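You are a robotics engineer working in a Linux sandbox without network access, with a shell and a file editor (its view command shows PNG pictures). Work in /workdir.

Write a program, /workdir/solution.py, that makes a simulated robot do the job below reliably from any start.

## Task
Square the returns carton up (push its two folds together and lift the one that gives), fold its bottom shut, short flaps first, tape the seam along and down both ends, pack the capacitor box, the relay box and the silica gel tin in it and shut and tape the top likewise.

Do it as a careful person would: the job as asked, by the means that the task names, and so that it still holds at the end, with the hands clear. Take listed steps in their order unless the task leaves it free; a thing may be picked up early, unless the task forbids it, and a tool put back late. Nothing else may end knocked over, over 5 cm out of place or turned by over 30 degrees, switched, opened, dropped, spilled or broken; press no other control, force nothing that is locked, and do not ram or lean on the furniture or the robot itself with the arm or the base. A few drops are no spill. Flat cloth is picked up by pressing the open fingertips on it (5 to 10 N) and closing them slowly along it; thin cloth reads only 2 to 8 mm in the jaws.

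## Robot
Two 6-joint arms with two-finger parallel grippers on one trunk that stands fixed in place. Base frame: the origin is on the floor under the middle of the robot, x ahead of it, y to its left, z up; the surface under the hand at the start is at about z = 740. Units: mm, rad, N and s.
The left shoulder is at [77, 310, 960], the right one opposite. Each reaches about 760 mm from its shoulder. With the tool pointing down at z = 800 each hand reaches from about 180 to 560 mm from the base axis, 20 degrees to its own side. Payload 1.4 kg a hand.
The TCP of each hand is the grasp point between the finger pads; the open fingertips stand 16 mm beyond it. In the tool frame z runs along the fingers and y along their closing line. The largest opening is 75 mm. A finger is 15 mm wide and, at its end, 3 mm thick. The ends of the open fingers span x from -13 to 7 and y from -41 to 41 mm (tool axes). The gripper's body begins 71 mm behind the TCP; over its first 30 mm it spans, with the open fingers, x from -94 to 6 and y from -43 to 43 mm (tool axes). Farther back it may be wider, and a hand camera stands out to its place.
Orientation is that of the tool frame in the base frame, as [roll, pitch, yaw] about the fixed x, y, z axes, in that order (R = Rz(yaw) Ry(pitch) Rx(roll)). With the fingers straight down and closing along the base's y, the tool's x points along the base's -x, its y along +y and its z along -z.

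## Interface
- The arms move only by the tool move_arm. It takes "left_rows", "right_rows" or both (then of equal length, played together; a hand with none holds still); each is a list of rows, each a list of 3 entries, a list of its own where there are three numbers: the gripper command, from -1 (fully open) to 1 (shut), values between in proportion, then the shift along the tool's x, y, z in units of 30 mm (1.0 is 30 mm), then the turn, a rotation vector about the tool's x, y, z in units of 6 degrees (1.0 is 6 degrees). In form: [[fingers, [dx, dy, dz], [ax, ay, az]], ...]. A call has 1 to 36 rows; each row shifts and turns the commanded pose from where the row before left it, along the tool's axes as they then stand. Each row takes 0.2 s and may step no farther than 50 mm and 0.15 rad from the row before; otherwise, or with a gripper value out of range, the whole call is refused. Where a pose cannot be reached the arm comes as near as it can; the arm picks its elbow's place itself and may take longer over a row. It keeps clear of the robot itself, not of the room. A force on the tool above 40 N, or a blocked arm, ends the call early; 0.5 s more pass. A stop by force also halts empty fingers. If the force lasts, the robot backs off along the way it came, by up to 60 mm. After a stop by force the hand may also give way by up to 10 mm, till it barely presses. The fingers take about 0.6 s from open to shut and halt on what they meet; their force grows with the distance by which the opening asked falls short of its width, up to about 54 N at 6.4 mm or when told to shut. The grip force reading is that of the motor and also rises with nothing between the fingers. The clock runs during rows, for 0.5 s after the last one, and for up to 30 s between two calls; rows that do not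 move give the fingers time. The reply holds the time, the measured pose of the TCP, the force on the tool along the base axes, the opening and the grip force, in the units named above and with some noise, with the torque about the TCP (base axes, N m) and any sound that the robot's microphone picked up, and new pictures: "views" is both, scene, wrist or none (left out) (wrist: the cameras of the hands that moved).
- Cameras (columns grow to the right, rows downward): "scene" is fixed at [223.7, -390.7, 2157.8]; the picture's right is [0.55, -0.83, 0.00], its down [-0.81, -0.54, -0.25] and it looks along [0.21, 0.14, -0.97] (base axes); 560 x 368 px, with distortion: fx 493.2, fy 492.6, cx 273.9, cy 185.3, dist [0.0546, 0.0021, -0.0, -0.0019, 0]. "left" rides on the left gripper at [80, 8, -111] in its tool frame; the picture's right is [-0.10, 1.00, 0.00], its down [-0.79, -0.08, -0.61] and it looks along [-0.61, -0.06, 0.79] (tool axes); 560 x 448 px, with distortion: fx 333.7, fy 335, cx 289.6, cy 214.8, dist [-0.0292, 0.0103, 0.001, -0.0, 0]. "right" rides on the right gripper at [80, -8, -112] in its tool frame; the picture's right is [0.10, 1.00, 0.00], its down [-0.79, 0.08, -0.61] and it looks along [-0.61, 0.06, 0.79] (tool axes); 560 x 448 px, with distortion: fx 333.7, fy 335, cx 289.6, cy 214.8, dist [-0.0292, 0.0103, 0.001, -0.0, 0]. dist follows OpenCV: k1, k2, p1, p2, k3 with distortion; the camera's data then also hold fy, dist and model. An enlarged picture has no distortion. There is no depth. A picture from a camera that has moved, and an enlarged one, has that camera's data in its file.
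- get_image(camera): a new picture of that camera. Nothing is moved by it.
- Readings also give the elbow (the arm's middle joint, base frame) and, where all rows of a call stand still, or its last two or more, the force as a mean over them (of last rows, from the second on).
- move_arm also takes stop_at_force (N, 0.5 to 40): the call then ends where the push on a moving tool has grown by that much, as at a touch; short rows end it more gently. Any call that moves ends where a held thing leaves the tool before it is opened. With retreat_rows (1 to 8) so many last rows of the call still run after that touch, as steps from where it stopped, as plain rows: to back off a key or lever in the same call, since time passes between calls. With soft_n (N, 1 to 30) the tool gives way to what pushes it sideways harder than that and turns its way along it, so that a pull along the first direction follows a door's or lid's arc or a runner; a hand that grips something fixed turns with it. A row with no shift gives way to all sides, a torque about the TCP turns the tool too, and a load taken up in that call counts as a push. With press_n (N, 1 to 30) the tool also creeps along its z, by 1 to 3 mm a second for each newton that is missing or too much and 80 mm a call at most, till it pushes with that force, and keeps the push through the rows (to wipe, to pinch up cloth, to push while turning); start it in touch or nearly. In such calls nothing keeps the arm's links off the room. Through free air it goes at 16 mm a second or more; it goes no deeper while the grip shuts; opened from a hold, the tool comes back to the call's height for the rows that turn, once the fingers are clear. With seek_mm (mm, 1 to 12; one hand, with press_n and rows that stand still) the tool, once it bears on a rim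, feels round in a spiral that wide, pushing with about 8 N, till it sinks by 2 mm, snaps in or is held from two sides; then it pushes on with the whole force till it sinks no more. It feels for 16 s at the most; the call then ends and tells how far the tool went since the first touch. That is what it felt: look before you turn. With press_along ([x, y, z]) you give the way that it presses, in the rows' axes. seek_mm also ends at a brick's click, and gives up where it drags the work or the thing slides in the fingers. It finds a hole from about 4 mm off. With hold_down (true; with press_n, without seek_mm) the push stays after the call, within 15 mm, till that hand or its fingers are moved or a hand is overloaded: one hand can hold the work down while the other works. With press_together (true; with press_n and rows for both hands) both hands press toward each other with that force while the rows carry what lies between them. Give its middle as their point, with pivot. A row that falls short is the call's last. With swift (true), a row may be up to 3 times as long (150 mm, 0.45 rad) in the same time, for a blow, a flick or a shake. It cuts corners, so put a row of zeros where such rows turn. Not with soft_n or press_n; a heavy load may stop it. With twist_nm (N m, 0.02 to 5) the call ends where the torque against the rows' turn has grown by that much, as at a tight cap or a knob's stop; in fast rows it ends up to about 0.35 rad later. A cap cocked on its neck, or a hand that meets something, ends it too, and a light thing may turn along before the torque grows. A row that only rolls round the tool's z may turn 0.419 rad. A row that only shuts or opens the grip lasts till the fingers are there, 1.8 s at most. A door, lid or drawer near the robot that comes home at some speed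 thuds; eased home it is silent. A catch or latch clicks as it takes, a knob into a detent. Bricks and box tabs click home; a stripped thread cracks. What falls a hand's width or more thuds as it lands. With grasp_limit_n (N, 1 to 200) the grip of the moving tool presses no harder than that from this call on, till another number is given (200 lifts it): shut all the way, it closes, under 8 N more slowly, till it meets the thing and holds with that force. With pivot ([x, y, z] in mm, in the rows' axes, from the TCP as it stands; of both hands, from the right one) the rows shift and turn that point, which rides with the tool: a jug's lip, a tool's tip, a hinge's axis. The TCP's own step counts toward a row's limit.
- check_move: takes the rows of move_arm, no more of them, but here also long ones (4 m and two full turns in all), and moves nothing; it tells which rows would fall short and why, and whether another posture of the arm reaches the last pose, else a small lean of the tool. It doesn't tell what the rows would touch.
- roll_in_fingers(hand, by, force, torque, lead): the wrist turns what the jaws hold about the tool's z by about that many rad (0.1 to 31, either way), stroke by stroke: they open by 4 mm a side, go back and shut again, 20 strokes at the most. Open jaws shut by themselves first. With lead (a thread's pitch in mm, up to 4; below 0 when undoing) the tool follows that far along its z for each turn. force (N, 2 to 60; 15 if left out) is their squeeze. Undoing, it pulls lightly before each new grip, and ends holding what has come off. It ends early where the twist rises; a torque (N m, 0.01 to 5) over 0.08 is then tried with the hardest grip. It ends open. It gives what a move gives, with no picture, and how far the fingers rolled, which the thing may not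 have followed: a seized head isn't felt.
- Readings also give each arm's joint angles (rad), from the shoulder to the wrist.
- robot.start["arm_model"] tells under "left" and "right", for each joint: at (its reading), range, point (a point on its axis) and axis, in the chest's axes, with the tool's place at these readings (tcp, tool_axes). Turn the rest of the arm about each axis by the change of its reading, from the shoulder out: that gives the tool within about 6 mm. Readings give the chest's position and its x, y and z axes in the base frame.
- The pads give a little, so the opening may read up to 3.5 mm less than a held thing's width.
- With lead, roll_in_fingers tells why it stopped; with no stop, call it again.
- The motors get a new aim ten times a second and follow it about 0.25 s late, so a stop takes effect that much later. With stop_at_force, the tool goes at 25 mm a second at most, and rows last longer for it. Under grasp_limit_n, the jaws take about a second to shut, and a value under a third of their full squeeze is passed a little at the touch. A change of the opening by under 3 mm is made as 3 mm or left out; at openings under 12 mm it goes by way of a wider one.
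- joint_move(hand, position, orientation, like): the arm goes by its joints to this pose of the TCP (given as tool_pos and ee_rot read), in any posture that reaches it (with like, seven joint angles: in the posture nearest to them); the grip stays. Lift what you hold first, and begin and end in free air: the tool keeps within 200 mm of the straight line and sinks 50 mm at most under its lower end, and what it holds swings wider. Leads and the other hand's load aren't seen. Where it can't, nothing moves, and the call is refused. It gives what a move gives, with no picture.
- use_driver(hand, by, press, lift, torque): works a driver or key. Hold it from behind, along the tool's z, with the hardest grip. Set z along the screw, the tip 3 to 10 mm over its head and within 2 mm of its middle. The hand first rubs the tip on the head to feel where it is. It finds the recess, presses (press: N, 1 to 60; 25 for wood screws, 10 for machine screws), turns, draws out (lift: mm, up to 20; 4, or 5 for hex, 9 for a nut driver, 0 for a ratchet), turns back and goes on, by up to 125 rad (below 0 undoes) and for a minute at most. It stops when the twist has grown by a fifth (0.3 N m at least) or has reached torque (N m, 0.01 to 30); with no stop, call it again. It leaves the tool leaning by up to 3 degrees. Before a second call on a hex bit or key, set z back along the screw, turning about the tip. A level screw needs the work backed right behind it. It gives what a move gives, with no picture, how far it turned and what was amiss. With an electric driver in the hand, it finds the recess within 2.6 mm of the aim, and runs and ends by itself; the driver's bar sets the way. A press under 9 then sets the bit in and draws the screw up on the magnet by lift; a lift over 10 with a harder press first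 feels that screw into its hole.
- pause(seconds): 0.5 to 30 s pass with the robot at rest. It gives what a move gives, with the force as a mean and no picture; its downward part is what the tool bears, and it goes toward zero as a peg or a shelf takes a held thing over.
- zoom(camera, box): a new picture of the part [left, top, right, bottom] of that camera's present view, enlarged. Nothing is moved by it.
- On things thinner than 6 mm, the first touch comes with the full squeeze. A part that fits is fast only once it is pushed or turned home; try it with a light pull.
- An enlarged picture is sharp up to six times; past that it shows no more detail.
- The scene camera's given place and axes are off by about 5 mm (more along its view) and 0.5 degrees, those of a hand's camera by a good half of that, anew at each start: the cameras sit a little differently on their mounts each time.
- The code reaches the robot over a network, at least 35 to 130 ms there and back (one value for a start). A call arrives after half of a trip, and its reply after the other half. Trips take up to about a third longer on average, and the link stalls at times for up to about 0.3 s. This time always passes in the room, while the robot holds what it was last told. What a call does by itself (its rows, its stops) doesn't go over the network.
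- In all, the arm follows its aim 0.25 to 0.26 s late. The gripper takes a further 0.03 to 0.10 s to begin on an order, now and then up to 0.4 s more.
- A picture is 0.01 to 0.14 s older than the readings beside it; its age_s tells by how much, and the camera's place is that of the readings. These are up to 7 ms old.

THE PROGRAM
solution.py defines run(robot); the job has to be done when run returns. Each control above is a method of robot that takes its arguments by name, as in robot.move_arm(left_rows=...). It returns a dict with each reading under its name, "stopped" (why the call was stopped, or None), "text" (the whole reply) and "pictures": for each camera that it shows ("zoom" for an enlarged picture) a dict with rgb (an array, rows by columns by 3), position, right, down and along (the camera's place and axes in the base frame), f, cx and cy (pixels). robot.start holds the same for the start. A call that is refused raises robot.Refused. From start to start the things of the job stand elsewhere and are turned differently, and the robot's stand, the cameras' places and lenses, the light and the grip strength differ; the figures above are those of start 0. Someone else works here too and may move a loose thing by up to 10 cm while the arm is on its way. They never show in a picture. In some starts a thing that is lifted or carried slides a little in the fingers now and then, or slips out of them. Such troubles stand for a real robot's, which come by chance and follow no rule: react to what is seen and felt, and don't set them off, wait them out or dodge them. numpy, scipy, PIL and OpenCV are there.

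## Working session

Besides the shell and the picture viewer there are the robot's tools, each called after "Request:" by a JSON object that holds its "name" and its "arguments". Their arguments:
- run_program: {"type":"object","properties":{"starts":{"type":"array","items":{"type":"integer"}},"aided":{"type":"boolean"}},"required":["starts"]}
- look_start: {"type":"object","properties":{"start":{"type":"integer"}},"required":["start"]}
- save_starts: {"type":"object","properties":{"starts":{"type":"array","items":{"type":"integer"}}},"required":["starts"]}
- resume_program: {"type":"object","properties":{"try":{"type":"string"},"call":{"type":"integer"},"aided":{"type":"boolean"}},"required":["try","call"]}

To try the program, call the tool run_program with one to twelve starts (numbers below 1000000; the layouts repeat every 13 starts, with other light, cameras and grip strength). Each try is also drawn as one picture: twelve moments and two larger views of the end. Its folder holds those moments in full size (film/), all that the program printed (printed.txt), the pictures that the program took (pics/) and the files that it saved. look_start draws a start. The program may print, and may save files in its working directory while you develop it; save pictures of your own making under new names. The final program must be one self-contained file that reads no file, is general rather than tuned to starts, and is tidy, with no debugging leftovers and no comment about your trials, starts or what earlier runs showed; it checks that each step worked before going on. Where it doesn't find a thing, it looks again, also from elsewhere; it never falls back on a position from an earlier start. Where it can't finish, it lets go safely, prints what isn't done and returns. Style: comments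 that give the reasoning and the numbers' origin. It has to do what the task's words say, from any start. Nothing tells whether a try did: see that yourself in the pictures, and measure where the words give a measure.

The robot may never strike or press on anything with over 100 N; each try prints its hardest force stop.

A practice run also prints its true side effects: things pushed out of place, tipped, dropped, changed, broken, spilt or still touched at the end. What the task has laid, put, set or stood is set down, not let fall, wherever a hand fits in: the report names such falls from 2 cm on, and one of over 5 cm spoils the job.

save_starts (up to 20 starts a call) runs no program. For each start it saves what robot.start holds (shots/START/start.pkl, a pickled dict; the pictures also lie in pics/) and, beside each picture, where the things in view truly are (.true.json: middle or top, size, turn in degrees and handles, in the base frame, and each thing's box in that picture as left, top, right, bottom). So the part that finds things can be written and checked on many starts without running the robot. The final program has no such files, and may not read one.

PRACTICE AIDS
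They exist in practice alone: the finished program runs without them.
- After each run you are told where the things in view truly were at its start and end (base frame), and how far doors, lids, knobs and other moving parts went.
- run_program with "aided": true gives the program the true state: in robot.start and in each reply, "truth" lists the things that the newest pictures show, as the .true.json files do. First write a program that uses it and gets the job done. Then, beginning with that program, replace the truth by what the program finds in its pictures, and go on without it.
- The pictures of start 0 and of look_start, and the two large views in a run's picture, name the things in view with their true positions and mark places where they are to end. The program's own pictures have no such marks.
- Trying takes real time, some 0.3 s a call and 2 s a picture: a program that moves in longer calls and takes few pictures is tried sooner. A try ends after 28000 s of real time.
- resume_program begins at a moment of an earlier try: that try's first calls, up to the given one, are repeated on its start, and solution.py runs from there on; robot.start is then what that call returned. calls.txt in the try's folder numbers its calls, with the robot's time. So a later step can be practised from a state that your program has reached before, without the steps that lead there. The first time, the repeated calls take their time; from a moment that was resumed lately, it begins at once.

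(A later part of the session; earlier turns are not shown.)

```bash
cd /workdir; cat src/a_geometry.py src/b_motion.py
```

```text
import contextlib
import copy
import functools
import itertools
import re

import cv2
import numpy as np
from scipy.optimize import least_squares, minimize
from scipy.spatial import ConvexHull
from scipy.spatial.transform import Rotation

# ----------------------------------------------------------------------------- geometry
# Lengths are in mm, forces in N. Joint angles are in rad, all other angles in degrees.
X, Y, Z = np.eye(3)
DEG = np.pi / 180
HANDS = ("left", "right")
SIDE = {"left": 1, "right": -1}
OTHER = {"left": "right", "right": "left"}
TABLE_Z = 740.0


def vec(*a):
    return np.array(a, float)


def unit(v):
    return v / np.linalg.norm(v)


def turn(axis, rad):
    """Rotation matrices about a unit axis, for one angle or an array of them."""
    k = np.array([[0, -axis[2], axis[1]], [axis[2], 0, -axis[0]], [-axis[1], axis[0], 0]])
    a = np.asarray(rad, float)[..., None, None]
    return np.eye(3) + np.sin(a) * k + (1 - np.cos(a)) * (k @ k)


def rotvec(R):
    return Rotation.from_matrix(R).as_rotvec()


def wrap(degrees, period=360):
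    return (degrees + period / 2) % period - period / 2


def stack(poses):
    """Poses (position, orientation) as one array of positions and one of orientations."""
    return [np.array(part) for part in zip(*poses)]


def down(heading=0.0, lean=0.0, side=0.0, roll=0.0):
    """Tool orientation. From straight down, the fingertips lean ahead along the heading and
    then to its left (side); roll turns the hand about its fingers."""
    straight = np.diag([-1.0, 1.0, -1.0])
    return turn(Z, heading * DEG) @ turn(X, side * DEG) @ turn(Y, -lean * DEG) @ straight @ turn(Z, roll * DEG)


# ----------------------------------------------------------------------------- the arms
# Link lengths and joint ranges are those of robot.start["arm_model"], written as a base
# yaw, three pitch joints, a wrist yaw and a wrist roll.
UPPER, FORE, WRIST = 264.0, vec(245, 0, 60), 74.0
FLANGE_TO_TCP = vec(44, 0, 166.3)
TOOL_AHEAD = np.array([[0, 0, 1], [0, 1, 0], [-1, 0, 0]], float)
LOW = vec(-2.58, -1.536, 0.035, -1.536, -1.536, -2.059)
HIGH = vec(2.58, 2.059, 3.054, 1.536, 1.536, 2.059)
# Joint stiffness in N m/rad, from the lag of the tool behind its command under known pushes.
# Under light ones, friction bears much of the load on the wrist's pitch.
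STIFFNESS, HARD_STIFFNESS = vec(280, 350, 350, 30, 11.5, 9), vec(300, 350, 350, 15, 12, 9.5)
FINGERTIP, CAMERA = vec(-3, 0, 16), vec(84, 0, -117)
# How much farther each joint is turned than its motor reads. It is measured at the start of the job.
JOINT_ERRORS = {hand: np.zeros(6) for hand in HANDS}


def shoulder(hand):
    return vec(60, 300 * SIDE[hand], 960)


def forward(hand, q):
    """Joint angles (..., 6) -> TCP, tool axes, a point on each joint's axis, those axes."""
    R1 = turn(Z, q[..., 0])
    p2 = shoulder(hand) + R1 @ vec(20, 0, 0)
    R2 = R1 @ turn(Y, q[..., 1])
    p3 = p2 + R2 @ (UPPER * Z)
    R3 = R2 @ turn(Y, q[..., 2] - np.pi / 2)
    p4 = p3 + R3 @ FORE
    R4 = R3 @ turn(Y, q[..., 3])
    p5 = p4 + R4 @ (WRIST * X)
    R5 = R4 @ turn(Z, q[..., 4])
    R = R5 @ turn(X, q[..., 5]) @ TOOL_AHEAD
    points = [shoulder(hand), p2, p3, p4, p5, p5]
    return p5 + R @ FLANGE_TO_TCP, R, points, [Z, R1 @ Y, R1 @ Y, R1 @ Y, R4 @ Z, R5 @ X]


def inverse(hand, p, R):
    """Poses -> joint angles (elbow up) and the margin: rad left to the nearest joint stop,
    or, in units of 200 mm, the spare reach or the wrist's distance from the arm's own base.
    Below 0 the pose is out of reach. The robot also keeps the hand's camera 70 mm off the upper arm,
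    and the wrist off its trunk, which it meets when the arm swings inward by over 80 degrees."""
    w = p - R @ FLANGE_TO_TCP - shoulder(hand)
    base = np.arctan2(w[..., 1], w[..., 0])
    M = turn(Z, -base) @ R @ TOOL_AHEAD.T
    pitch = np.arctan2(-M[..., 2, 0], M[..., 0, 0])
    yaw = np.arcsin(np.clip(M[..., 1, 0], -1, 1))
    roll = np.arctan2(-M[..., 1, 2], M[..., 1, 1])
    x = np.hypot(w[..., 0], w[..., 1]) - WRIST * np.cos(pitch) - 20
    z = w[..., 2] + WRIST * np.sin(pitch)
    reach, fore = np.hypot(x, z), np.linalg.norm(FORE)
    bend = np.arccos(np.clip((reach ** 2 - UPPER ** 2 - fore ** 2) / (2 * UPPER * fore), -1, 1))
    lift = np.arctan2(x, z) - np.arctan2(fore * np.sin(bend), UPPER + fore * np.cos(bend))
    elbow = bend + np.arctan2(FORE[2], FORE[0])
    q = np.stack([base, lift, elbow, wrap(pitch - lift - elbow + np.pi / 2, 2 * np.pi), yaw, roll], -1)
    camera = (turn(Z, -base) @ (p + R @ CAMERA - shoulder(hand))[..., None])[..., 0] - 20 * X
    upper = turn(Y, lift) @ Z
    gap = np.linalg.norm(camera - upper * np.maximum((camera * upper).sum(-1, keepdims=True), 0), axis=-1)
    motors = q - JOINT_ERRORS[hand]
    return q, np.min([np.minimum(motors - LOW, HIGH - motors).min(-1), (UPPER + fore - 8 - reach) / 200, (x - 60) / 200,
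                      (gap - 72) / 100, 1.43 + SIDE[hand] * base], 0)


def corrected(hand, pose, by):
    """The pose that the tool gets to when the joints turn on by these angles."""
    q = inverse(hand, *pose)[0]
    (p0, p1), (R0, R1) = forward(hand, np.array([q, q + by]))[:2]
    return p1 + pose[0] - p0, R1


def place(hand, R, point, where, force=None, weights=(), stiffness=STIFFNESS):
    """The command that brings a point of the tool to a place. It lies so far beyond that the
    soft joints push with `force` there and bear the weights ((tool point, N), ...)."""
    p = where - R @ point
    loads = [(p + R @ at, newtons * Z) for at, newtons in weights] + ([] if force is None else [(where, force)])
    if not loads:
        return p, R
    q = inverse(hand, p, R)[0]
    points, axes = forward(hand, q)[2:]
    torque = sum((np.cross(axes, (at - np.array(points)) / 1000) @ f for at, f in loads))
    return forward(hand, q + torque / stiffness)[:2]


def tip(hand, R, where, force=None):
    return place(hand, R, FINGERTIP, where, force)


# ----------------------------------------------------------------------------- clearances
# The hand as balls (x, y, z, radius in the tool frame), from its given spans and from how
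# its fingers and camera look in the pictures. The first four of a finger are its tip.
FINGER_BALLS = vec([-7, 1.5, 12, 4], [2, 1.5, 12, 4], [-14, 3, -6, 6], [0, 3, -6, 6], [-26, 5, -28, 8],
                   [-3, 7, -28, 9], [-50, 9, -50, 10], [-25, 10, -52, 13], [-5, 11, -52, 13], [-80, 10, -62, 12])
BODY_BALLS = vec(*[[x, y, -78, 14] for x in (-80, -44, -8) for y in (-32, 0, 32)],
                 *[[-44, 0, z, 31] for z in (-105, -135, -165)],
                 [-80, 0, -100, 18], [15, 0, -120, 9], [45, 0, -120, 9])
FINGERTIP_BALLS = [0, 1, 2, 3, 10, 11, 12, 13]
# (from joint, to joint, share of the way, radius) along wrist, forearm and upper arm
LINK_BALLS = ([(4, 3, t, 37) for t in (0.5, 1)] + [(3, 2, t, 38) for t in (0.2, 0.4, 0.6, 0.8)]
              + [(3, 2, 1, 48)] + [(2, 1, t, 44) for t in (0.3, 0.6, 0.9)])


def hand_balls(hand, grip):
    finger = FINGER_BALLS + vec(0, 18.75 * (1 - grip), 0, 0)
    return np.vstack([finger, finger * vec(1, -1, 1, 1), BODY_BALLS, [*CAMERA + 8 * SIDE[hand] * Y, 22]])


def arm_balls(hand, q, tool_balls):
    """Centres (..., n, 3) and radii of the balls that stand for an arm with its hand."""
    p, R, joints, axes = forward(hand, q)
    tool = p[..., None, :] + tool_balls[:, :3] @ np.swapaxes(R, -1, -2)
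    links = [joints[a] + (joints[b] - joints[a]) * t for a, b, t, _ in LINK_BALLS]
    motor = [joints[4] + axes[4] * out for out in (35, 62)]  # the wrist's yaw motor stands out by 90 mm
    radii = np.r_[tool_balls[:, 3], [r for *_, r in LINK_BALLS], 33, 33]
    return np.concatenate([tool, np.stack(links + motor, -2)], -2), radii


def box(centre, size, R=np.eye(3)):
    return np.array(centre, float), np.array(size, float) / 2, R


def box_gaps(balls, boxes):
    """For each ball, its distance from the nearest box (below 0: how deep it is inside)."""
    centres, radii = balls
    gaps = np.full(centres.shape[:-1], 1e3)
    for centre, half, R in boxes:
        d = np.abs((centres - centre) @ R) - half
        gaps = np.minimum(gaps, np.linalg.norm(np.maximum(d, 0), axis=-1) + np.minimum(d.max(-1), 0))
    return gaps - radii


def ball_gap(a, b):
    d = np.linalg.norm(a[0][..., :, None, :] - b[0][..., None, :, :], axis=-1)
    return (d - a[1][:, None] - b[1]).min((-1, -2))


# The table; the robot's crossbar, as far out as check_move refuses the hand's camera; its mast;
# and the next table to the left, on which a heat sealer stands with its arm raised.
FIXED = [box((500, 0, TABLE_Z - 100), (3000, 3000, 200)), box((48, 0, 755), (236, 860, 210)),
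         box((-35, 0, 1300), (70, 70, 900)), box((720, 990, TABLE_Z), (1000, 1000, 500))]


def arm_gaps(hand, balls, boxes):
    """Like box_gaps, with all that is fixed. The robot also stops a hand 72 mm from the other shoulder."""
    return np.minimum(box_gaps(balls, boxes + FIXED), np.linalg.norm(balls[0] - shoulder(OTHER[hand]), axis=-1) - balls[1] - 72)


# ----------------------------------------------------------------------------- motion
NOTHING = np.zeros((0, 4))


class Trouble(Exception):
    """A step did not work out."""


class Arms:
    """Moves the two arms, and keeps track of the commanded poses that rows start from."""

    def __init__(self, robot):
        self.robot = robot
        self.reading = robot.start
        self.command = {h: self.pose(h) for h in HANDS}
        self.grip = {h: float(np.clip(1 - self.width(h) / 37.5, -1, 1)) for h in HANDS}
        self.load = dict.fromkeys(HANDS, NOTHING)  # balls of what a hand carries
        self.unsure = set()  # hands whose commanded pose is known only roughly
        self.sounds = []
        self.random = np.random.default_rng(0)

    def as_read(self, hand):
        return vec(*self.reading[hand + "_tool_pos"]), Rotation.from_euler("xyz", self.reading[hand + "_ee_rot"]).as_matrix()

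    def pose(self, hand):
        return corrected(hand, self.as_read(hand), JOINT_ERRORS[hand])

    def correct(self, hand, errors):
        self.command[hand] = corrected(hand, self.command[hand], errors - JOINT_ERRORS[hand])
        JOINT_ERRORS[hand] = errors

    def point(self, hand, point=FINGERTIP):
        p, R = self.pose(hand)
        return p + R @ point

    def force(self, hand):
        return vec(*self.reading[hand + "_wrist_force"])

    def width(self, hand):
        return self.reading[hand + "_grip_width"]

    def joints(self, hand):
        return inverse(hand, *self.command[hand])[0]

    def balls(self, hand, q=None, grip=None):
        tool = np.vstack([hand_balls(hand, self.grip[hand] if grip is None else grip), self.load[hand]])
        return arm_balls(hand, self.joints(hand) if q is None else q, tool)

    def play(self, paths, settle=1, **options):
        """Runs paths (hand: one pose a row) together. Returns whether they ran to their end."""
        count = max(len(path) for path in paths.values()) + settle
        paths = {h: list(path) + [path[-1]] * (count - len(path)) for h, path in paths.items()}
        for first in range(0, count, 36):
            rows = {}
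            for hand, path in paths.items():
                part = path[first:first + 36]
                told = [corrected(hand, pose, -JOINT_ERRORS[hand]) for pose in (self.command[hand], *part)]
                rows[hand + "_rows"] = [[self.grip[hand], (R0.T @ (p - p0) / 30).tolist(), (rotvec(R0.T @ R) / (6 * DEG)).tolist()]
                                        for (p0, R0), (p, R) in zip(told, told[1:])]
                self.command[hand] = part[-1]
            self.reading = self.robot.move_arm(**rows, **options)
            self.sounds += re.findall("rip|snap|thud", str(self.reading.get("heard")))
            if self.reading["stopped"] or "out of reach" in self.reading["text"]:
                # The robot takes its command back to about where the tool has got to.
                self.command.update({hand: self.pose(hand) for hand in paths})
                self.unsure.update(paths)
                return False
        return True

    def move(self, *stations, step=20.0, swing=0.1, settle=1, **options):
        """Straight lines through stations ({hand: pose}); the hands reach each one together.
        step (mm) and swing (rad) are the most that a row of 0.2 s covers."""
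        paths = {h: [self.command[h]] for h in stations[0]}
        for station in stations:
            legs = {h: (p - paths[h][-1][0], rotvec(paths[h][-1][1].T @ R)) for h, (p, R) in station.items()}
            n = int(max(max(np.linalg.norm(d) / step, np.linalg.norm(w) / swing) for d, w in legs.values())) + 1
            for hand, (d, w) in legs.items():
                p, R = paths[hand][-1]
                paths[hand] += [(p + d * i / n, R @ Rotation.from_rotvec(w * i / n).as_matrix())
                                for i in range(1, n + 1)]
        return self.play({h: path[1:] for h, path in paths.items()}, settle, **options)

    def wait(self, seconds):
        self.reading = self.robot.pause(seconds=seconds)

    def shifted(self, hand, by):
        p, R = self.command[hand]
        return p + by, R

    def fingers(self, grips, rows=3, **options):
        self.grip.update(grips)
        self.play({h: [self.command[h]] for h in grips}, rows - 1, **options)

    def make_up(self, hand):
        """Makes up for the millimetres by which the soft arm has come to rest beside its aim."""
        short = (self.command[hand][0] - self.pose(hand)[0]) * vec(1, 1, 0)
        if np.linalg.norm(short) > 3:
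            self.move({hand: self.shifted(hand, short)}, step=5)

    def land(self, hand, level, drop=50, force=6):
        """Lowers a hand until it meets something at about this level, and gives its fingertips' height."""
        p, R = self.command[hand]
        for share in (1, 1.7, 2.4):
            self.move({hand: (p - drop * Z, R)}, step=2.5, stop_at_force=share * force)
            self.command[hand] = vec(p[0], p[1], self.command[hand][0][2]), R  # a touch leaves it on its line
            if self.point(hand)[2] < level + 9:  # higher up, the joints' friction may have passed for a touch
                break
        return self.point(hand)[2]

    def room(self, hand, p, R, boxes, grip=None, other=None, pinched=()):
        """How comfortable poses are, in mm: the least of the clearance (the fingertips, which
        are to touch things, aside) and the reach margin, with 0.01 rad counted as 1 mm.
        In a pinch, the fingers are clear of all but the boxes that are pinched."""
        q, spare = inverse(hand, p, R)
        room, within = 100 * spare, spare > 0
        if within.any():
            balls = self.balls(hand, q[within], grip)
            gaps = np.minimum(np.delete(arm_gaps(hand, balls, boxes), [] if pinched else FINGERTIP_BALLS, -1).min(-1),
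                              box_gaps(balls, pinched)[:, 2 * len(FINGER_BALLS):].min(-1))
            room[within] = np.minimum(room[within], gaps if other is None else np.minimum(gaps, ball_gap(balls, other) - 10))
        return room

    def least_room(self, hand, poses, boxes, grip=None, other=None):
        return self.room(hand, *stack(poses), boxes, grip, other).min()

    def easiest(self, hand, options, poses, boxes, grip=None, enough=10.0):
        """The first of the options whose poses leave enough room, or else the one that leaves most."""
        return max(options, key=lambda option: min(enough, self.least_room(hand, poses(option), boxes, grip)))

    def route(self, hand, goal, other, boxes, margin):
        """Joint angles of a way to `goal` that keeps clear of the boxes and the other arm's balls,
        and its clearances. It is direct if it can be, else found by a two-tree random search and
        shortened. Like a rubber band, it is then pushed off whatever it passes closely."""
        start = self.joints(hand)

        def gaps(q):
            balls, spare = self.balls(hand, q), inverse(hand, *forward(hand, q)[:2])[1]
            return np.concatenate([arm_gaps(hand, balls, boxes), np.stack([ball_gap(balls, other) - 10, 1000 * spare], -1)], -1)

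        def clearance(q):
            return gaps(q).min(-1)

        def spread(way, apart):
            marks = np.r_[0, np.cumsum(np.abs(np.diff(way, axis=0)).max(1))]
            return np.array([np.interp(np.linspace(0, marks[-1], 3 + int(marks[-1] / apart)), marks, q) for q in np.transpose(way)]).T

        ends = [(forward(hand, q)[0], clearance(q) - 2) for q in (start, goal)]

        def free(*way):
            q = spread(way, 0.035)
            p = forward(hand, q)[0]
            # Near its ends the way may be as tight as those ends are.
            need = np.min([c + 0.2 * np.linalg.norm(p - e, axis=1) for e, c in ends], 0)
            return bool((clearance(q) >= np.minimum(need, margin)).all())

        trees = [[(start, None)], [(goal, None)]]
        way = [start, goal] if free(start, goal) else None
        for trial in range(1500):
            if way:
                break
            tree, far = trees[trial % 2], trees[1 - trial % 2]
            middle = start + (goal - start) * self.random.random()
            aim = np.clip(middle + self.random.normal(size=6) * vec(0.3, 0.4, 0.5, 0.6, 0.5, 0.5) * (1 + trial / 500),
                          LOW + 0.1, HIGH - vec(0.1, 0.1, 0.5, 0.1, 0.2, 0.1))
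            aim[2], aim[4] = max(aim[2], 0.45), max(aim[4], -1.33)
            near = min(tree, key=lambda node: np.abs(node[0] - aim).sum())
            aim = near[0] + (aim - near[0]) * min(1.0, self.random.uniform(0.1, 0.7) / np.abs(aim - near[0]).max())
            if not free(near[0], aim):
                continue
            tree.append((aim, near))
            meet = min(far, key=lambda node: np.abs(node[0] - aim).sum())
            if free(aim, meet[0]):
                halves = []
                for node in (tree[-1], meet):
                    halves.append([])
                    while node:
                        halves[-1].append(node[0])
                        node = node[1]
                way = (halves[0][::-1] + halves[1])[::-1 if trial % 2 else 1]
        if not way:
            raise Trouble("no clear way for the %s arm" % hand)
        for _ in range(30 if len(way) > 2 else 0):
            i, j = sorted(self.random.choice(len(way) - 1, 2, replace=False))
            a = way[i] + (way[i + 1] - way[i]) * self.random.random()
            b = way[j] + (way[j + 1] - way[j]) * self.random.random()
            if free(a, b):
                way = way[:i + 1] + [a, b] + way[j + 1:]
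        band = spread(way, 0.07)
        for _ in range(20 if clearance(band).min() < 40 else 0):
            crowding = np.exp(-gaps(band[1:-1, None] + 0.01 * np.eye(7, 6)).clip(min=0) / 9).sum(-1)
            slope = crowding[:, :6] - crowding[:, 6:]
            band[1:-1] += 0.3 * np.diff(band, 2, axis=0) - 0.02 * slope / (np.linalg.norm(slope, axis=1, keepdims=True) + 0.04)
            way = band.copy() if free(*band) else way
        way = spread(way, 0.004)
        return way, clearance(way)

    def reset(self, hand):
        """Rows are steps, so an error in the commanded pose would last. A move by joints sets it anew."""
        p, R = corrected(hand, self.command[hand], -JOINT_ERRORS[hand])
        self.unsure.remove(hand)
        with contextlib.suppress(self.robot.Refused):
            self.reading = self.robot.joint_move(hand=hand, position=p.tolist(), like=list(self.reading[hand + "_joint angles"]),
                                                 orientation=Rotation.from_matrix(R).as_euler("xyz").tolist())

    def travel(self, goals, boxes, grips=None, margin=22.0, step=42.0):
        """Takes hands through free air to their goal poses, one after the other, or together
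        where their ways allow it. The grips change before the hands set off."""
        ways, ends = {}, {}
        for hand, goal in goals.items():
            ends[hand], spare = inverse(hand, *goal)
            if spare < 0:
                raise Trouble("a pose is out of the %s arm's reach" % hand)
        for hand in self.unsure & set(goals):
            self.reset(hand)
        wait = 2 * any(self.grip[hand] != grip for hand, grip in (grips or {}).items())
        self.grip.update(grips or {})
        # A hand whose goal is still taken up by the other arm goes second.
        for hand in sorted(goals, key=lambda h: -ball_gap(self.balls(h, ends[h]), self.balls(OTHER[h]))):
            other = OTHER[hand]
            fine, clear = self.route(hand, ends[hand], self.balls(other, ends[other] if ways else None), boxes, margin)
            ps, Rs = forward(hand, fine)[:2]
            length = np.maximum(np.linalg.norm(np.diff(ps, axis=0), axis=1) / step,
                                np.linalg.norm(rotvec(np.swapaxes(Rs[:-1], 1, 2) @ Rs[1:]), axis=1) / 0.125)
            # The arm follows late and so cuts corners, the less the slower it goes.
            length = np.r_[0, np.cumsum(length / np.clip(clear[1:] / 50, 0.4, 1))]
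            marks = np.linspace(0, length[-1], 2 + int(length[-1]))[1:]
            ways[hand] = np.vstack([fine[[0] * wait], fine[np.searchsorted(length, marks[:-1])], ends[hand]])
        count = max(len(q) for q in ways.values())
        both = [self.balls(h, q[np.minimum(np.arange(count), len(q) - 1)]) for h, q in ways.items()]
        together = len(both) == 2 and ball_gap(*both).min() > 40
        for group in [list(ways)] if together else [[h] for h in ways]:
            if not self.play({h: list(zip(*forward(h, ways[h])[:2])) for h in group}):
                raise Trouble("an arm was stopped on its way")
```

```bash
cd /workdir; cat src/c_things.py src/e_eyes.py
```

```text
# ----------------------------------------------------------------------------- the things
NEAR, RIGHT, FAR, LEFT = range(4)  # the carton's sides, as seen from the robot at a yaw of 0
OPEN, SHUT = (0, 0, 0, 0), (90, 90, 90, 90)
CIRCLE = turn(Z, np.arange(32) * np.pi / 16) @ X


def frame_of(y, z):
    return np.c_[np.cross(y, z), y, z]


def corners(centre, half, R):
    return centre + (np.array(list(itertools.product((-1, 1), repeat=3))) * half) @ R.T


class Carton:
    """The carton, resting on the table with the middle of its walls over (x, y). Its creases
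    are 240 and 170 mm apart, its walls 100 mm high, its flaps 85 mm long, its board 4 mm thick.
    At a yaw of 0 its long walls run from left to right (u). pitch: 0 lying with the end to be
    worked on toward the robot, 90 with that end up. skew: the angle between its walls, 2 when
    flat. flaps, under: how far the flaps of that end and of the other one are folded in."""

    def __init__(self, x, y, yaw, pitch=90.0, skew=90.0, flaps=OPEN, under=OPEN):
        skew = min(max(skew, 2), 178)
        self.state = dict(x=x, y=y, yaw=yaw, pitch=pitch, skew=skew, flaps=flaps, under=under)
        self.__dict__.update(self.state)
        self.u = turn(Z, yaw * DEG) @ -Y
        self.v = np.cross(Z, self.u)
        self.frame = np.c_[self.u, self.v, Z]
        self.axes = turn(self.u, -pitch * DEG) @ np.c_[self.u, Z, -self.v]
        long, short = 120 * self.u, 85 * self.axes @ vec(np.cos(skew * DEG), np.sin(skew * DEG), 0)
        self.creases = np.array([-long - short, long - short, long + short, short - long])
        self.middle = vec(x, y, 0)
        self.middle[2] = TABLE_Z - self.outline()[..., 2].min()

    def but(self, **changes):
        return Carton(**{**self.state, **changes})

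    def moved(self, **by):
        return self.but(**{name: self.state[name] + change for name, change in by.items()})

    def off(self, other):
        """How far it is from another pose, with a degree of yaw counted as 4 mm."""
        return np.linalg.norm([self.x - other.x, self.y - other.y, 4 * wrap(self.yaw - other.yaw)])

    def way_to(self, goal, count):
        by = {name: goal.state[name] - self.state[name] for name in ("x", "y", "yaw", "skew")}
        return [self.moved(**{name: t * change for name, change in by.items()}) for t in np.linspace(0, 1, count)]

    def at(self, u, v, height):
        return vec(self.x, self.y, TABLE_Z + height) + u * self.u + v * self.v

    def flap(self, side, angle=None, end=1):
        """The middle of a flap's hinge, half of that hinge as a vector, the direction from the
        hinge to the flap's free edge, and the normal in which the flap moves as it folds in."""
        a, b = self.creases[side], self.creases[(side + 1) % 4]
        angle = ((self.flaps if end > 0 else self.under)[side] if angle is None else angle) * DEG
        up, inward = end * self.axes[:, 2], np.cross(self.axes[:, 2], unit(b - a))
        # The short flaps hinge one thickness lower, so as to lie under the long ones.
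        hinge = self.middle + (a + b) / 2 + (47 if side % 2 else 51) * up - 2 * inward
        return (hinge, (b - a) / 2, np.cos(angle) * up + np.sin(angle) * inward,
                np.cos(angle) * inward - np.sin(angle) * up)

    def flap_box(self, side, end=1):
        hinge, half, out, normal = self.flap(side, end=end)
        return box(hinge + 42.5 * out, (2 * np.linalg.norm(half), 4, 85), frame_of(normal, out))

    def boxes(self, without=None):
        """Walls and flaps as boxes; `without` leaves out that side's flap of the working end."""
        boxes = [self.flap_box(side, end) for side in range(4) for end in (1, -1) if (side, end) != (without, 1)]
        for side in range(4):
            hinge, half, up, inward = self.flap(side, 0)
            boxes.append(box(hinge - up * ((hinge - self.middle) @ up), (2 * np.linalg.norm(half) + 8, 4, 100), frame_of(inward, up)))
        return boxes

    def outline(self):
        return np.array([corners(*b) for b in self.boxes()])

    def well(self):
        """All that is not inside the open carton, up to the height of its flaps."""
        height = self.top() + 83
        return [box(self.at(218 * u, 183 * v, height / 2), (600 - 400 * abs(u), 600 - 400 * abs(v), height), self.frame)
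                for u, v in ((1, 0), (-1, 0), (0, 1), (0, -1))]

    def rim(self):
        """Points all over its walls and flaps, some 30 mm apart."""
        flaps = [self.flap(side, end=end) for side in range(4) for end in (1, -1)]
        along = np.linspace(-1, 1, 8)[:, None]
        return np.vstack([hinge + along * half + reach * out for hinge, half, out, _ in flaps for reach in (-25, 0, 30, 60, 85)])

    def top(self):
        """The height of the long flaps' outer faces above the table, once they are shut."""
        return self.middle[2] - TABLE_Z + 53

    def pinch(self, side, along, slant, flip, askew=0.0, back=0.0):
        """The pose of jaws that hold a flap 64 mm from its hinge and `along` from its middle.
        The fingers point at the hinge, turned by `slant` within the flap's plane and by `askew`
        out of it. `back` draws them off the flap: over its free edge, or over its side if they lie along it."""
        hinge, half, out, _ = self.flap(side)
        aim, normal = self.flap(side, self.flaps[side] + askew)[2:]
        sideways = unit(half) * np.sin(slant * DEG)
        z = sideways - aim * np.cos(slant * DEG)
        away = out - 0.6 * sideways if abs(slant) < 70 else -z
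        return hinge + 64 * out + along * unit(half) + back * away, frame_of(flip * normal, z)

    def bent(self, side, angle):
        return self.but(flaps=tuple(angle if i == side else a for i, a in enumerate(self.flaps)))


class Good:
    """One of the things to be packed, by the middle of its top face and its yaw."""
    SIZES = {"capacitor box": vec(110, 54, 42), "relay box": vec(100, 48, 36), "silica gel tin": vec(52, 52, 47)}

    def __init__(self, name, top, yaw):
        self.name, self.top, self.yaw, self.size = name, top, yaw, self.SIZES[name]
        self.round = self.size[0] == self.size[1]

    def moved(self, x=0.0, y=0.0, yaw=0.0):
        return Good(self.name, self.top + vec(x, y, 0), self.yaw + yaw)

    def boxes(self):
        return [box(self.top - Z * self.size[2] / 2, self.size, turn(Z, self.yaw * DEG))]

    def pose(self, hold, up=0.0):
        """The hand's pose for a hold (heading, lean, side), with the fingertips 24 mm below the top."""
        heading, lean, side = hold
        return self.top + (up - 8) * Z, down(self.yaw + heading, lean, side)

    def balls(self, hold):
        """The good in the tool's frame, once it is held."""
        middles = np.outer((-1, 0, 1), X) * (self.size[0] - self.size[1]) / 2 + (8 - self.size[2] / 2) * Z
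        return np.c_[middles @ down(0, hold[1]), [30] * 3]

    def rim(self):
        """Points round the top face, from its middle, and their outward normals, side by side."""
        if self.round:
            return 25.6 * CIRCLE, CIRCLE
        axes, along = turn(Z, self.yaw * DEG), np.linspace(-0.85, 0.85, 8)[:, None]
        sides = [(X, Y), (Y, -X), (-X, -Y), (-Y, X)]
        points = np.vstack([(normal + along * way) * self.size / 2 for normal, way in sides])
        return points @ axes.T, np.repeat([normal for normal, _ in sides], 8, 0) @ axes.T

    def edges(self, eye):
        """Points on those edges that an eye sees, from the middle of the top face, and the ways that they run."""
        (rim, normals), height = self.rim(), self.size[2] * Z
        facing = ((eye - self.top - rim) * normals).sum(1) > 15
        # Upright edges lie where one side is in sight and the next is not, and at the corner between two such sides.
        turns = np.flatnonzero((facing | np.roll(facing, 1)) & (np.arange(32) % 8 == 0) if not self.round else facing != np.roll(facing, 1))
        posts = rim[turns] if self.round else (normals[turns] + normals[turns - 1]) @ turn(Z, self.yaw * DEG) * self.size / 2 @ turn(Z, -self.yaw * DEG)
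        upright = (posts[:, None] - np.linspace(0.15, 0.85, 6)[:, None] * height).reshape(-1, 3)
        ways = np.cross(Z, normals)
        return np.vstack([rim, rim[facing] - height, upright]), np.vstack([ways, ways[facing], np.tile(Z, (len(upright), 1))])


class Gun:
    """The tape gun. In its own frame x runs from the handle to the head and z is up as it lies on its
    side plate; the sizes were measured in the pictures. Plate up (side = -1), it is its mirror image."""
    HUB, HANDLE, ROLLER = vec(33, 11, 27), vec(-90, -17, 0), vec(139, -49, 0)
    BALLS = vec([-138, -17, 0, 20], [-100, -17, 0, 20], [105, -30, 0, 28], [139, -49, 0, 26],
                *[[33 + 30 * x, 11 + 30 * y, 0, 29] for x, y, _ in CIRCLE[::4]])

    def __init__(self, x, y, yaw, side=1, up=0.0):
        self.x, self.y, self.yaw, self.side = x, y, yaw, side
        self.centre, self.axes = vec(x, y, TABLE_Z + 29 + up), turn(Z, yaw * DEG)

    def at(self, points):
        return self.centre + (points * vec(1, self.side, 1)) @ self.axes.T

    def moved(self, x=0.0, y=0.0, yaw=0.0, up=0.0):
        return Gun(self.x + x, self.y + y, self.yaw + yaw, self.side, up)

    def near(self, other, mm, degrees):
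        return self.side == other.side and np.linalg.norm(other.centre - self.centre) < mm and abs(wrap(other.yaw - self.yaw)) < degrees

    def way_to(self, goal):
        return [self.moved(t * (goal.x - self.x), t * (goal.y - self.y), t * wrap(goal.yaw - self.yaw)) for t in np.linspace(0, 1, 7)]

    def boxes(self):
        parts = ((33, 11, 0), (108, 108, 58)), ((120, -35, 0), (65, 55, 58)), (self.HANDLE, (130, 21, 29))
        return [box(self.at(middle), size, self.axes) for middle, size in parts]

    def outline(self):
        """Its red parts: the hub of the roll, most of which the plate may cover, and the handle."""
        hub = self.HUB + 36 * CIRCLE
        return [self.at(hub if self.side > 0 else hub[hub[:, 1] > 24]), corners(*self.boxes()[2])]

    def pose(self, grasp, up=0.0):
        return self.at(grasp.at) + up * Z, self.axes @ grasp.axes


class Grasp:
    """The hand on the gun's handle, in the gun's frame. The fingers are tilted toward the head,
    and to the side; facing is 1 with the hand's camera toward the head, and -1 the other way round."""

    def __init__(self, tilt, facing, side=0.0, along=-62):
        self.at = vec(along, -17, -2)
        self.axes = turn(X, -side * DEG) @ frame_of(-facing * Y, turn(Y, -tilt * DEG) @ -Z)

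    def in_tool(self, points):
        return (points - self.at) @ self.axes

    def balls(self):
        return np.c_[self.in_tool(Gun.BALLS[:, :3]), Gun.BALLS[:, 3]]


class Eyes:
    """Takes pictures and finds the things in them."""

    def __init__(self, arms):
        self.arms = arms
        self.scene = View(arms.robot.start["pictures"]["scene"])
        self.cast = vec(0, 0, 0)
        self.shift = vec(0, 0, 0)  # from where the scene camera sees things to where the hands find them

    def view(self, points=None):
        """The scene camera's picture: all of it, or enlarged round some points."""
        robot = self.arms.robot
        if points is None:
            picture = robot.get_image(camera="scene")["pictures"]["scene"]
        else:
            p = self.scene.pixels(points.reshape(-1, 3) - self.shift)
            low = np.clip(p.min(0), 0, self.scene.size - 50)
            high = np.clip(p.max(0), low + 50, self.scene.size)
            picture = robot.zoom(camera="scene", box=[int(n) for n in (*low, *high)])["pictures"]["zoom"]
        view = View(picture, self.cast)
        view.position += self.shift
        return self.without_arms(view, 8)

    def without_arms(self, view, margin):
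        for hand in HANDS:
            centres, radii = self.arms.balls(hand, inverse(hand, *self.arms.pose(hand))[0])
            view.hidden |= view.drawn([], (centres, radii + margin)) > 0
        return view

    def around(self, centre, radius):
        return self.view(corners(centre, vec(radius, radius, 10), np.eye(3)))

    def about(self, carton, margin, others=()):
        """The carton with a margin round it. Left out are its contents, other things such as
        the gun's roll, and what is too dark to show a colour."""
        view = self.view(carton.outline() + corners(0, vec(margin, margin, 0), np.eye(3))[:, None, None])
        view.hidden |= view.drawn([corners(*b) for b in others]) > view.drawn(carton.outline())
        view.hidden |= (view.tones()[..., 2] < -1.6) & ~board_mask(view)
        if carton.under == SHUT:
            view.hidden |= view.drawn([corners(carton.middle - 15 * Z, vec(105, 70, 18), carton.frame)]) > 0
        return view

    def from_hand(self, hand):
        arms = self.arms
        view = View(arms.robot.get_image(camera=hand)["pictures"][hand]).carried(arms.as_read(hand), arms.pose(hand))
        view.hidden[320:] = True  # the gripper's rail
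        return self.without_arms(view, 3)

    def peer(self, hand, target, normal, boxes, distances):
        """A hand's picture of a place on a surface, taken as squarely as the arm allows.
        The place comes to lie in the clear part of the picture, just beyond the fingertips."""
        arms = self.arms
        heading, lean, side, distance = vec(*itertools.product(range(-120, 121, 15), range(-15, 76, 15), (0, -20, 20), distances)).T
        R = down(heading, lean, side)
        p = target - distance[:, None] * (R @ vec(-0.3, 0, 1))
        eye = p + R @ CAMERA - target
        room = arms.room(hand, p, R, boxes, -1, arms.balls(OTHER[hand]))
        effort = np.abs(inverse(hand, p, R)[0] - arms.joints(hand)).max(-1)
        best = np.argmax(np.minimum(4 * room, 60) + 70 * (eye @ normal) / np.linalg.norm(eye, axis=1) - 3 * effort)
        arms.travel({hand: (p[best], R[best])}, boxes, {hand: -1})
        return self.from_hand(hand)

    def sight(self, balls, points):
        """For each point, by how much the scene camera's line of sight to it clears the balls."""
        rays = points - self.scene.position
        rays /= np.linalg.norm(rays, axis=-1, keepdims=True)
        centres = balls[0] - self.scene.position
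        aside = np.sqrt(np.maximum((centres ** 2).sum(-1)[..., None] - (centres @ rays.T) ** 2, 0))
        return (aside - balls[1][:, None]).min(-2)

    def make_way(self, points, boxes, hands=HANDS):
        """Parks those hands that hide any of the points, as near by as will do."""
        arms, goals, points = self.arms, {}, points.reshape(-1, 3)
        for hand in hands:
            if (self.sight(arms.balls(hand), points) < 25).any():
                parks = [(shoulder(hand) + turn(Z, bearing * DEG) @ vec(out, 0, up), down(bearing, lean))
                         for bearing in SIDE[hand] * vec(-15, 0, 20, 40, 60, 75)
                         for out, up, lean in ((260, 40, 0), (330, 90, 25))]
                p, R = stack(parks)
                q = inverse(hand, p, R)[0]
                hides = (self.sight(arms.balls(hand, q), points) < 25).mean(-1)
                cramped = arms.room(hand, p, R, boxes) < 10
                goal = parks[np.argmin(1000 * cramped + 30 * hides + np.abs(q - arms.joints(hand)).max(-1))]
                if np.linalg.norm(goal[0] - arms.command[hand][0]) > 1:
                    goals[hand] = goal
        if goals:
            arms.travel(goals, boxes)

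    def shots(self, hand, flat, boxes):
        """Six pictures of the flat carton by one hand, in postures as unlike as can be, each with the pose as read."""
        arms, shots = self.arms, []
        self.make_way(flat.outline() + 150 * Z, boxes, [OTHER[hand]])
        heading, lean, side, distance = vec(*itertools.product(range(-120, 121, 20), range(-15, 76, 15), range(-40, 41, 20), (190, 280))).T
        R = down(heading, lean, side)
        p = flat.at(-60 * SIDE[hand], 0, 0) - distance[:, None] * (R @ vec(-0.35, 0, 1))
        usable = (arms.room(hand, p, R, boxes, -1, arms.balls(OTHER[hand])) > 14) & ((R @ vec(-0.7, 0, 0.7))[:, 2] < -0.45)
        if usable.sum() < 6:
            raise Trouble("the %s hand cannot get a look at the carton" % hand)
        q = inverse(hand, p[usable], R[usable])[0]
        postures = [q[np.abs(q - q.mean(0)).sum(1).argmax()]]
        while len(postures) < 6:
            postures.append(q[np.linalg.norm(q[:, None] - postures, axis=-1).min(1).argmax()])
        while postures:
            posture = postures.pop(np.abs(postures - arms.joints(hand)).max(1).argmin())
            arms.travel({hand: forward(hand, posture)[:2]}, boxes, {hand: -1})
            arms.wait(0.5)
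            shots.append((self.from_hand(hand).carried(arms.pose(hand), arms.as_read(hand)), arms.as_read(hand)))
        return shots

    def carton(self, guesses, others, **steps):
        """The carton that fits best, from guesses at its state, with its misfit and the picture.
        Where it is not near the first guess, it is looked for all over the table."""
        steps = dict(x=6, y=6, yaw=3, **steps)
        view = self.about(guesses[0], 70, others)
        best = *fit_outline(view, board_mask(view), guesses[0], steps), view
        if best[1] > 0.18:
            view = self.view()
            x, y, _ = card_patch(view, guesses[0].middle[2] - TABLE_Z).mean(0)
            fits = [fit_outline(view, board_mask(view), guess.but(x=x, y=y).moved(yaw=yaw), steps)
                    for guess in guesses for yaw in (0, -40, 40)]
            guess = min(fits, key=lambda fit: fit[1])[0]
            view = self.about(guess, 50, others)
            best = min(best, (*fit_outline(view, board_mask(view), guess, steps), view), key=lambda fit: fit[1])
        return best

    def flat(self):
        guess = guess_flat(self.view())
        view = self.about(guess, 30)
        flat, misfit = fit_outline(view, board_mask(view), guess, dict(x=5, y=5, yaw=2))
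        if misfit > 0.15:
            raise Trouble("there is no flat carton in sight")
        return slot_side(view, flat)

    def off_seam(self, carton, roller):
        """The carton, and how far to the side of its seam the gun's roller is, by the band of tape that
        runs round it. Both are found in the same picture, so the camera's own error drops out."""
        view = self.view(np.vstack([*carton.outline(), corners(roller, vec(60, 60, 0), np.eye(3))]))
        carton = fit_outline(view, board_mask(view), carton, dict(x=4, y=4, yaw=2))[0]
        middle = roller - carton.v * ((roller - carton.middle) @ carton.v)
        places = middle + grid(np.arange(0.0, 14), np.arange(-85.0, 86), 0) @ carton.frame.T
        red = np.clip(view.sample(view.tones()[..., 0], places).mean(0) / 0.12, -1, 1)
        # The band is 48 mm wide. Only its near edge stands out, against the mat: 20 mm of that, then 40 mm of red.
        match = np.correlate(red, np.r_[-np.ones(20), np.ones(40)] / 60, "valid")
        print("      band", match.max().round(2), match.argmax() - 38, round((roller - middle) @ carton.v))
        return carton, match.argmax() - 38 if match.max() > 0.8 else (roller - middle) @ carton.v

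    def tail(self, hand, carton, boxes):
        """How long a stretch of tape there is on the end wall next to this hand."""
        end = -SIDE[hand] * carton.u
        middle = carton.at(0, 0, carton.top()) + 124 * end
        view = self.peer(hand, middle - 40 * Z, end, boxes, (100, 150))
        taped = tape_along(view, middle + grid(np.arange(-45.0, 135), np.arange(-60.0, 60), 0) @ [-Z, carton.v, end])
        DEBUG(view, middle)
        return max((len(list(rows)) for tape, rows in itertools.groupby(taped) if tape), default=0)

    def good(self, view, name, others):
        """A good on the table. The best match in the whole picture is checked in an enlarged one;
        if it fails there, the next best is tried. None if none holds."""
        hidden, size = view.hidden.copy(), Good.SIZES[name]
        view.hidden |= view.drawn([corners(*b) for b in others]) > 0
        guess, found = Good(name, vec(490, 70, TABLE_Z + 6 + size[2]), 0), (None, 0.3)
        for _ in range(3):
            rough = match_rim(view, guess, 330, 2.5, 88)[0]
            found = max(found, match_rim(self.around(rough.top, 85), rough, 20, 1.2), key=lambda match: match[1])
            if found[1] > 0.6:
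                break
            view.hidden |= view.drawn([corners(*rough.boxes()[0])]) > 0
        view.hidden = hidden
        return found[0]
```

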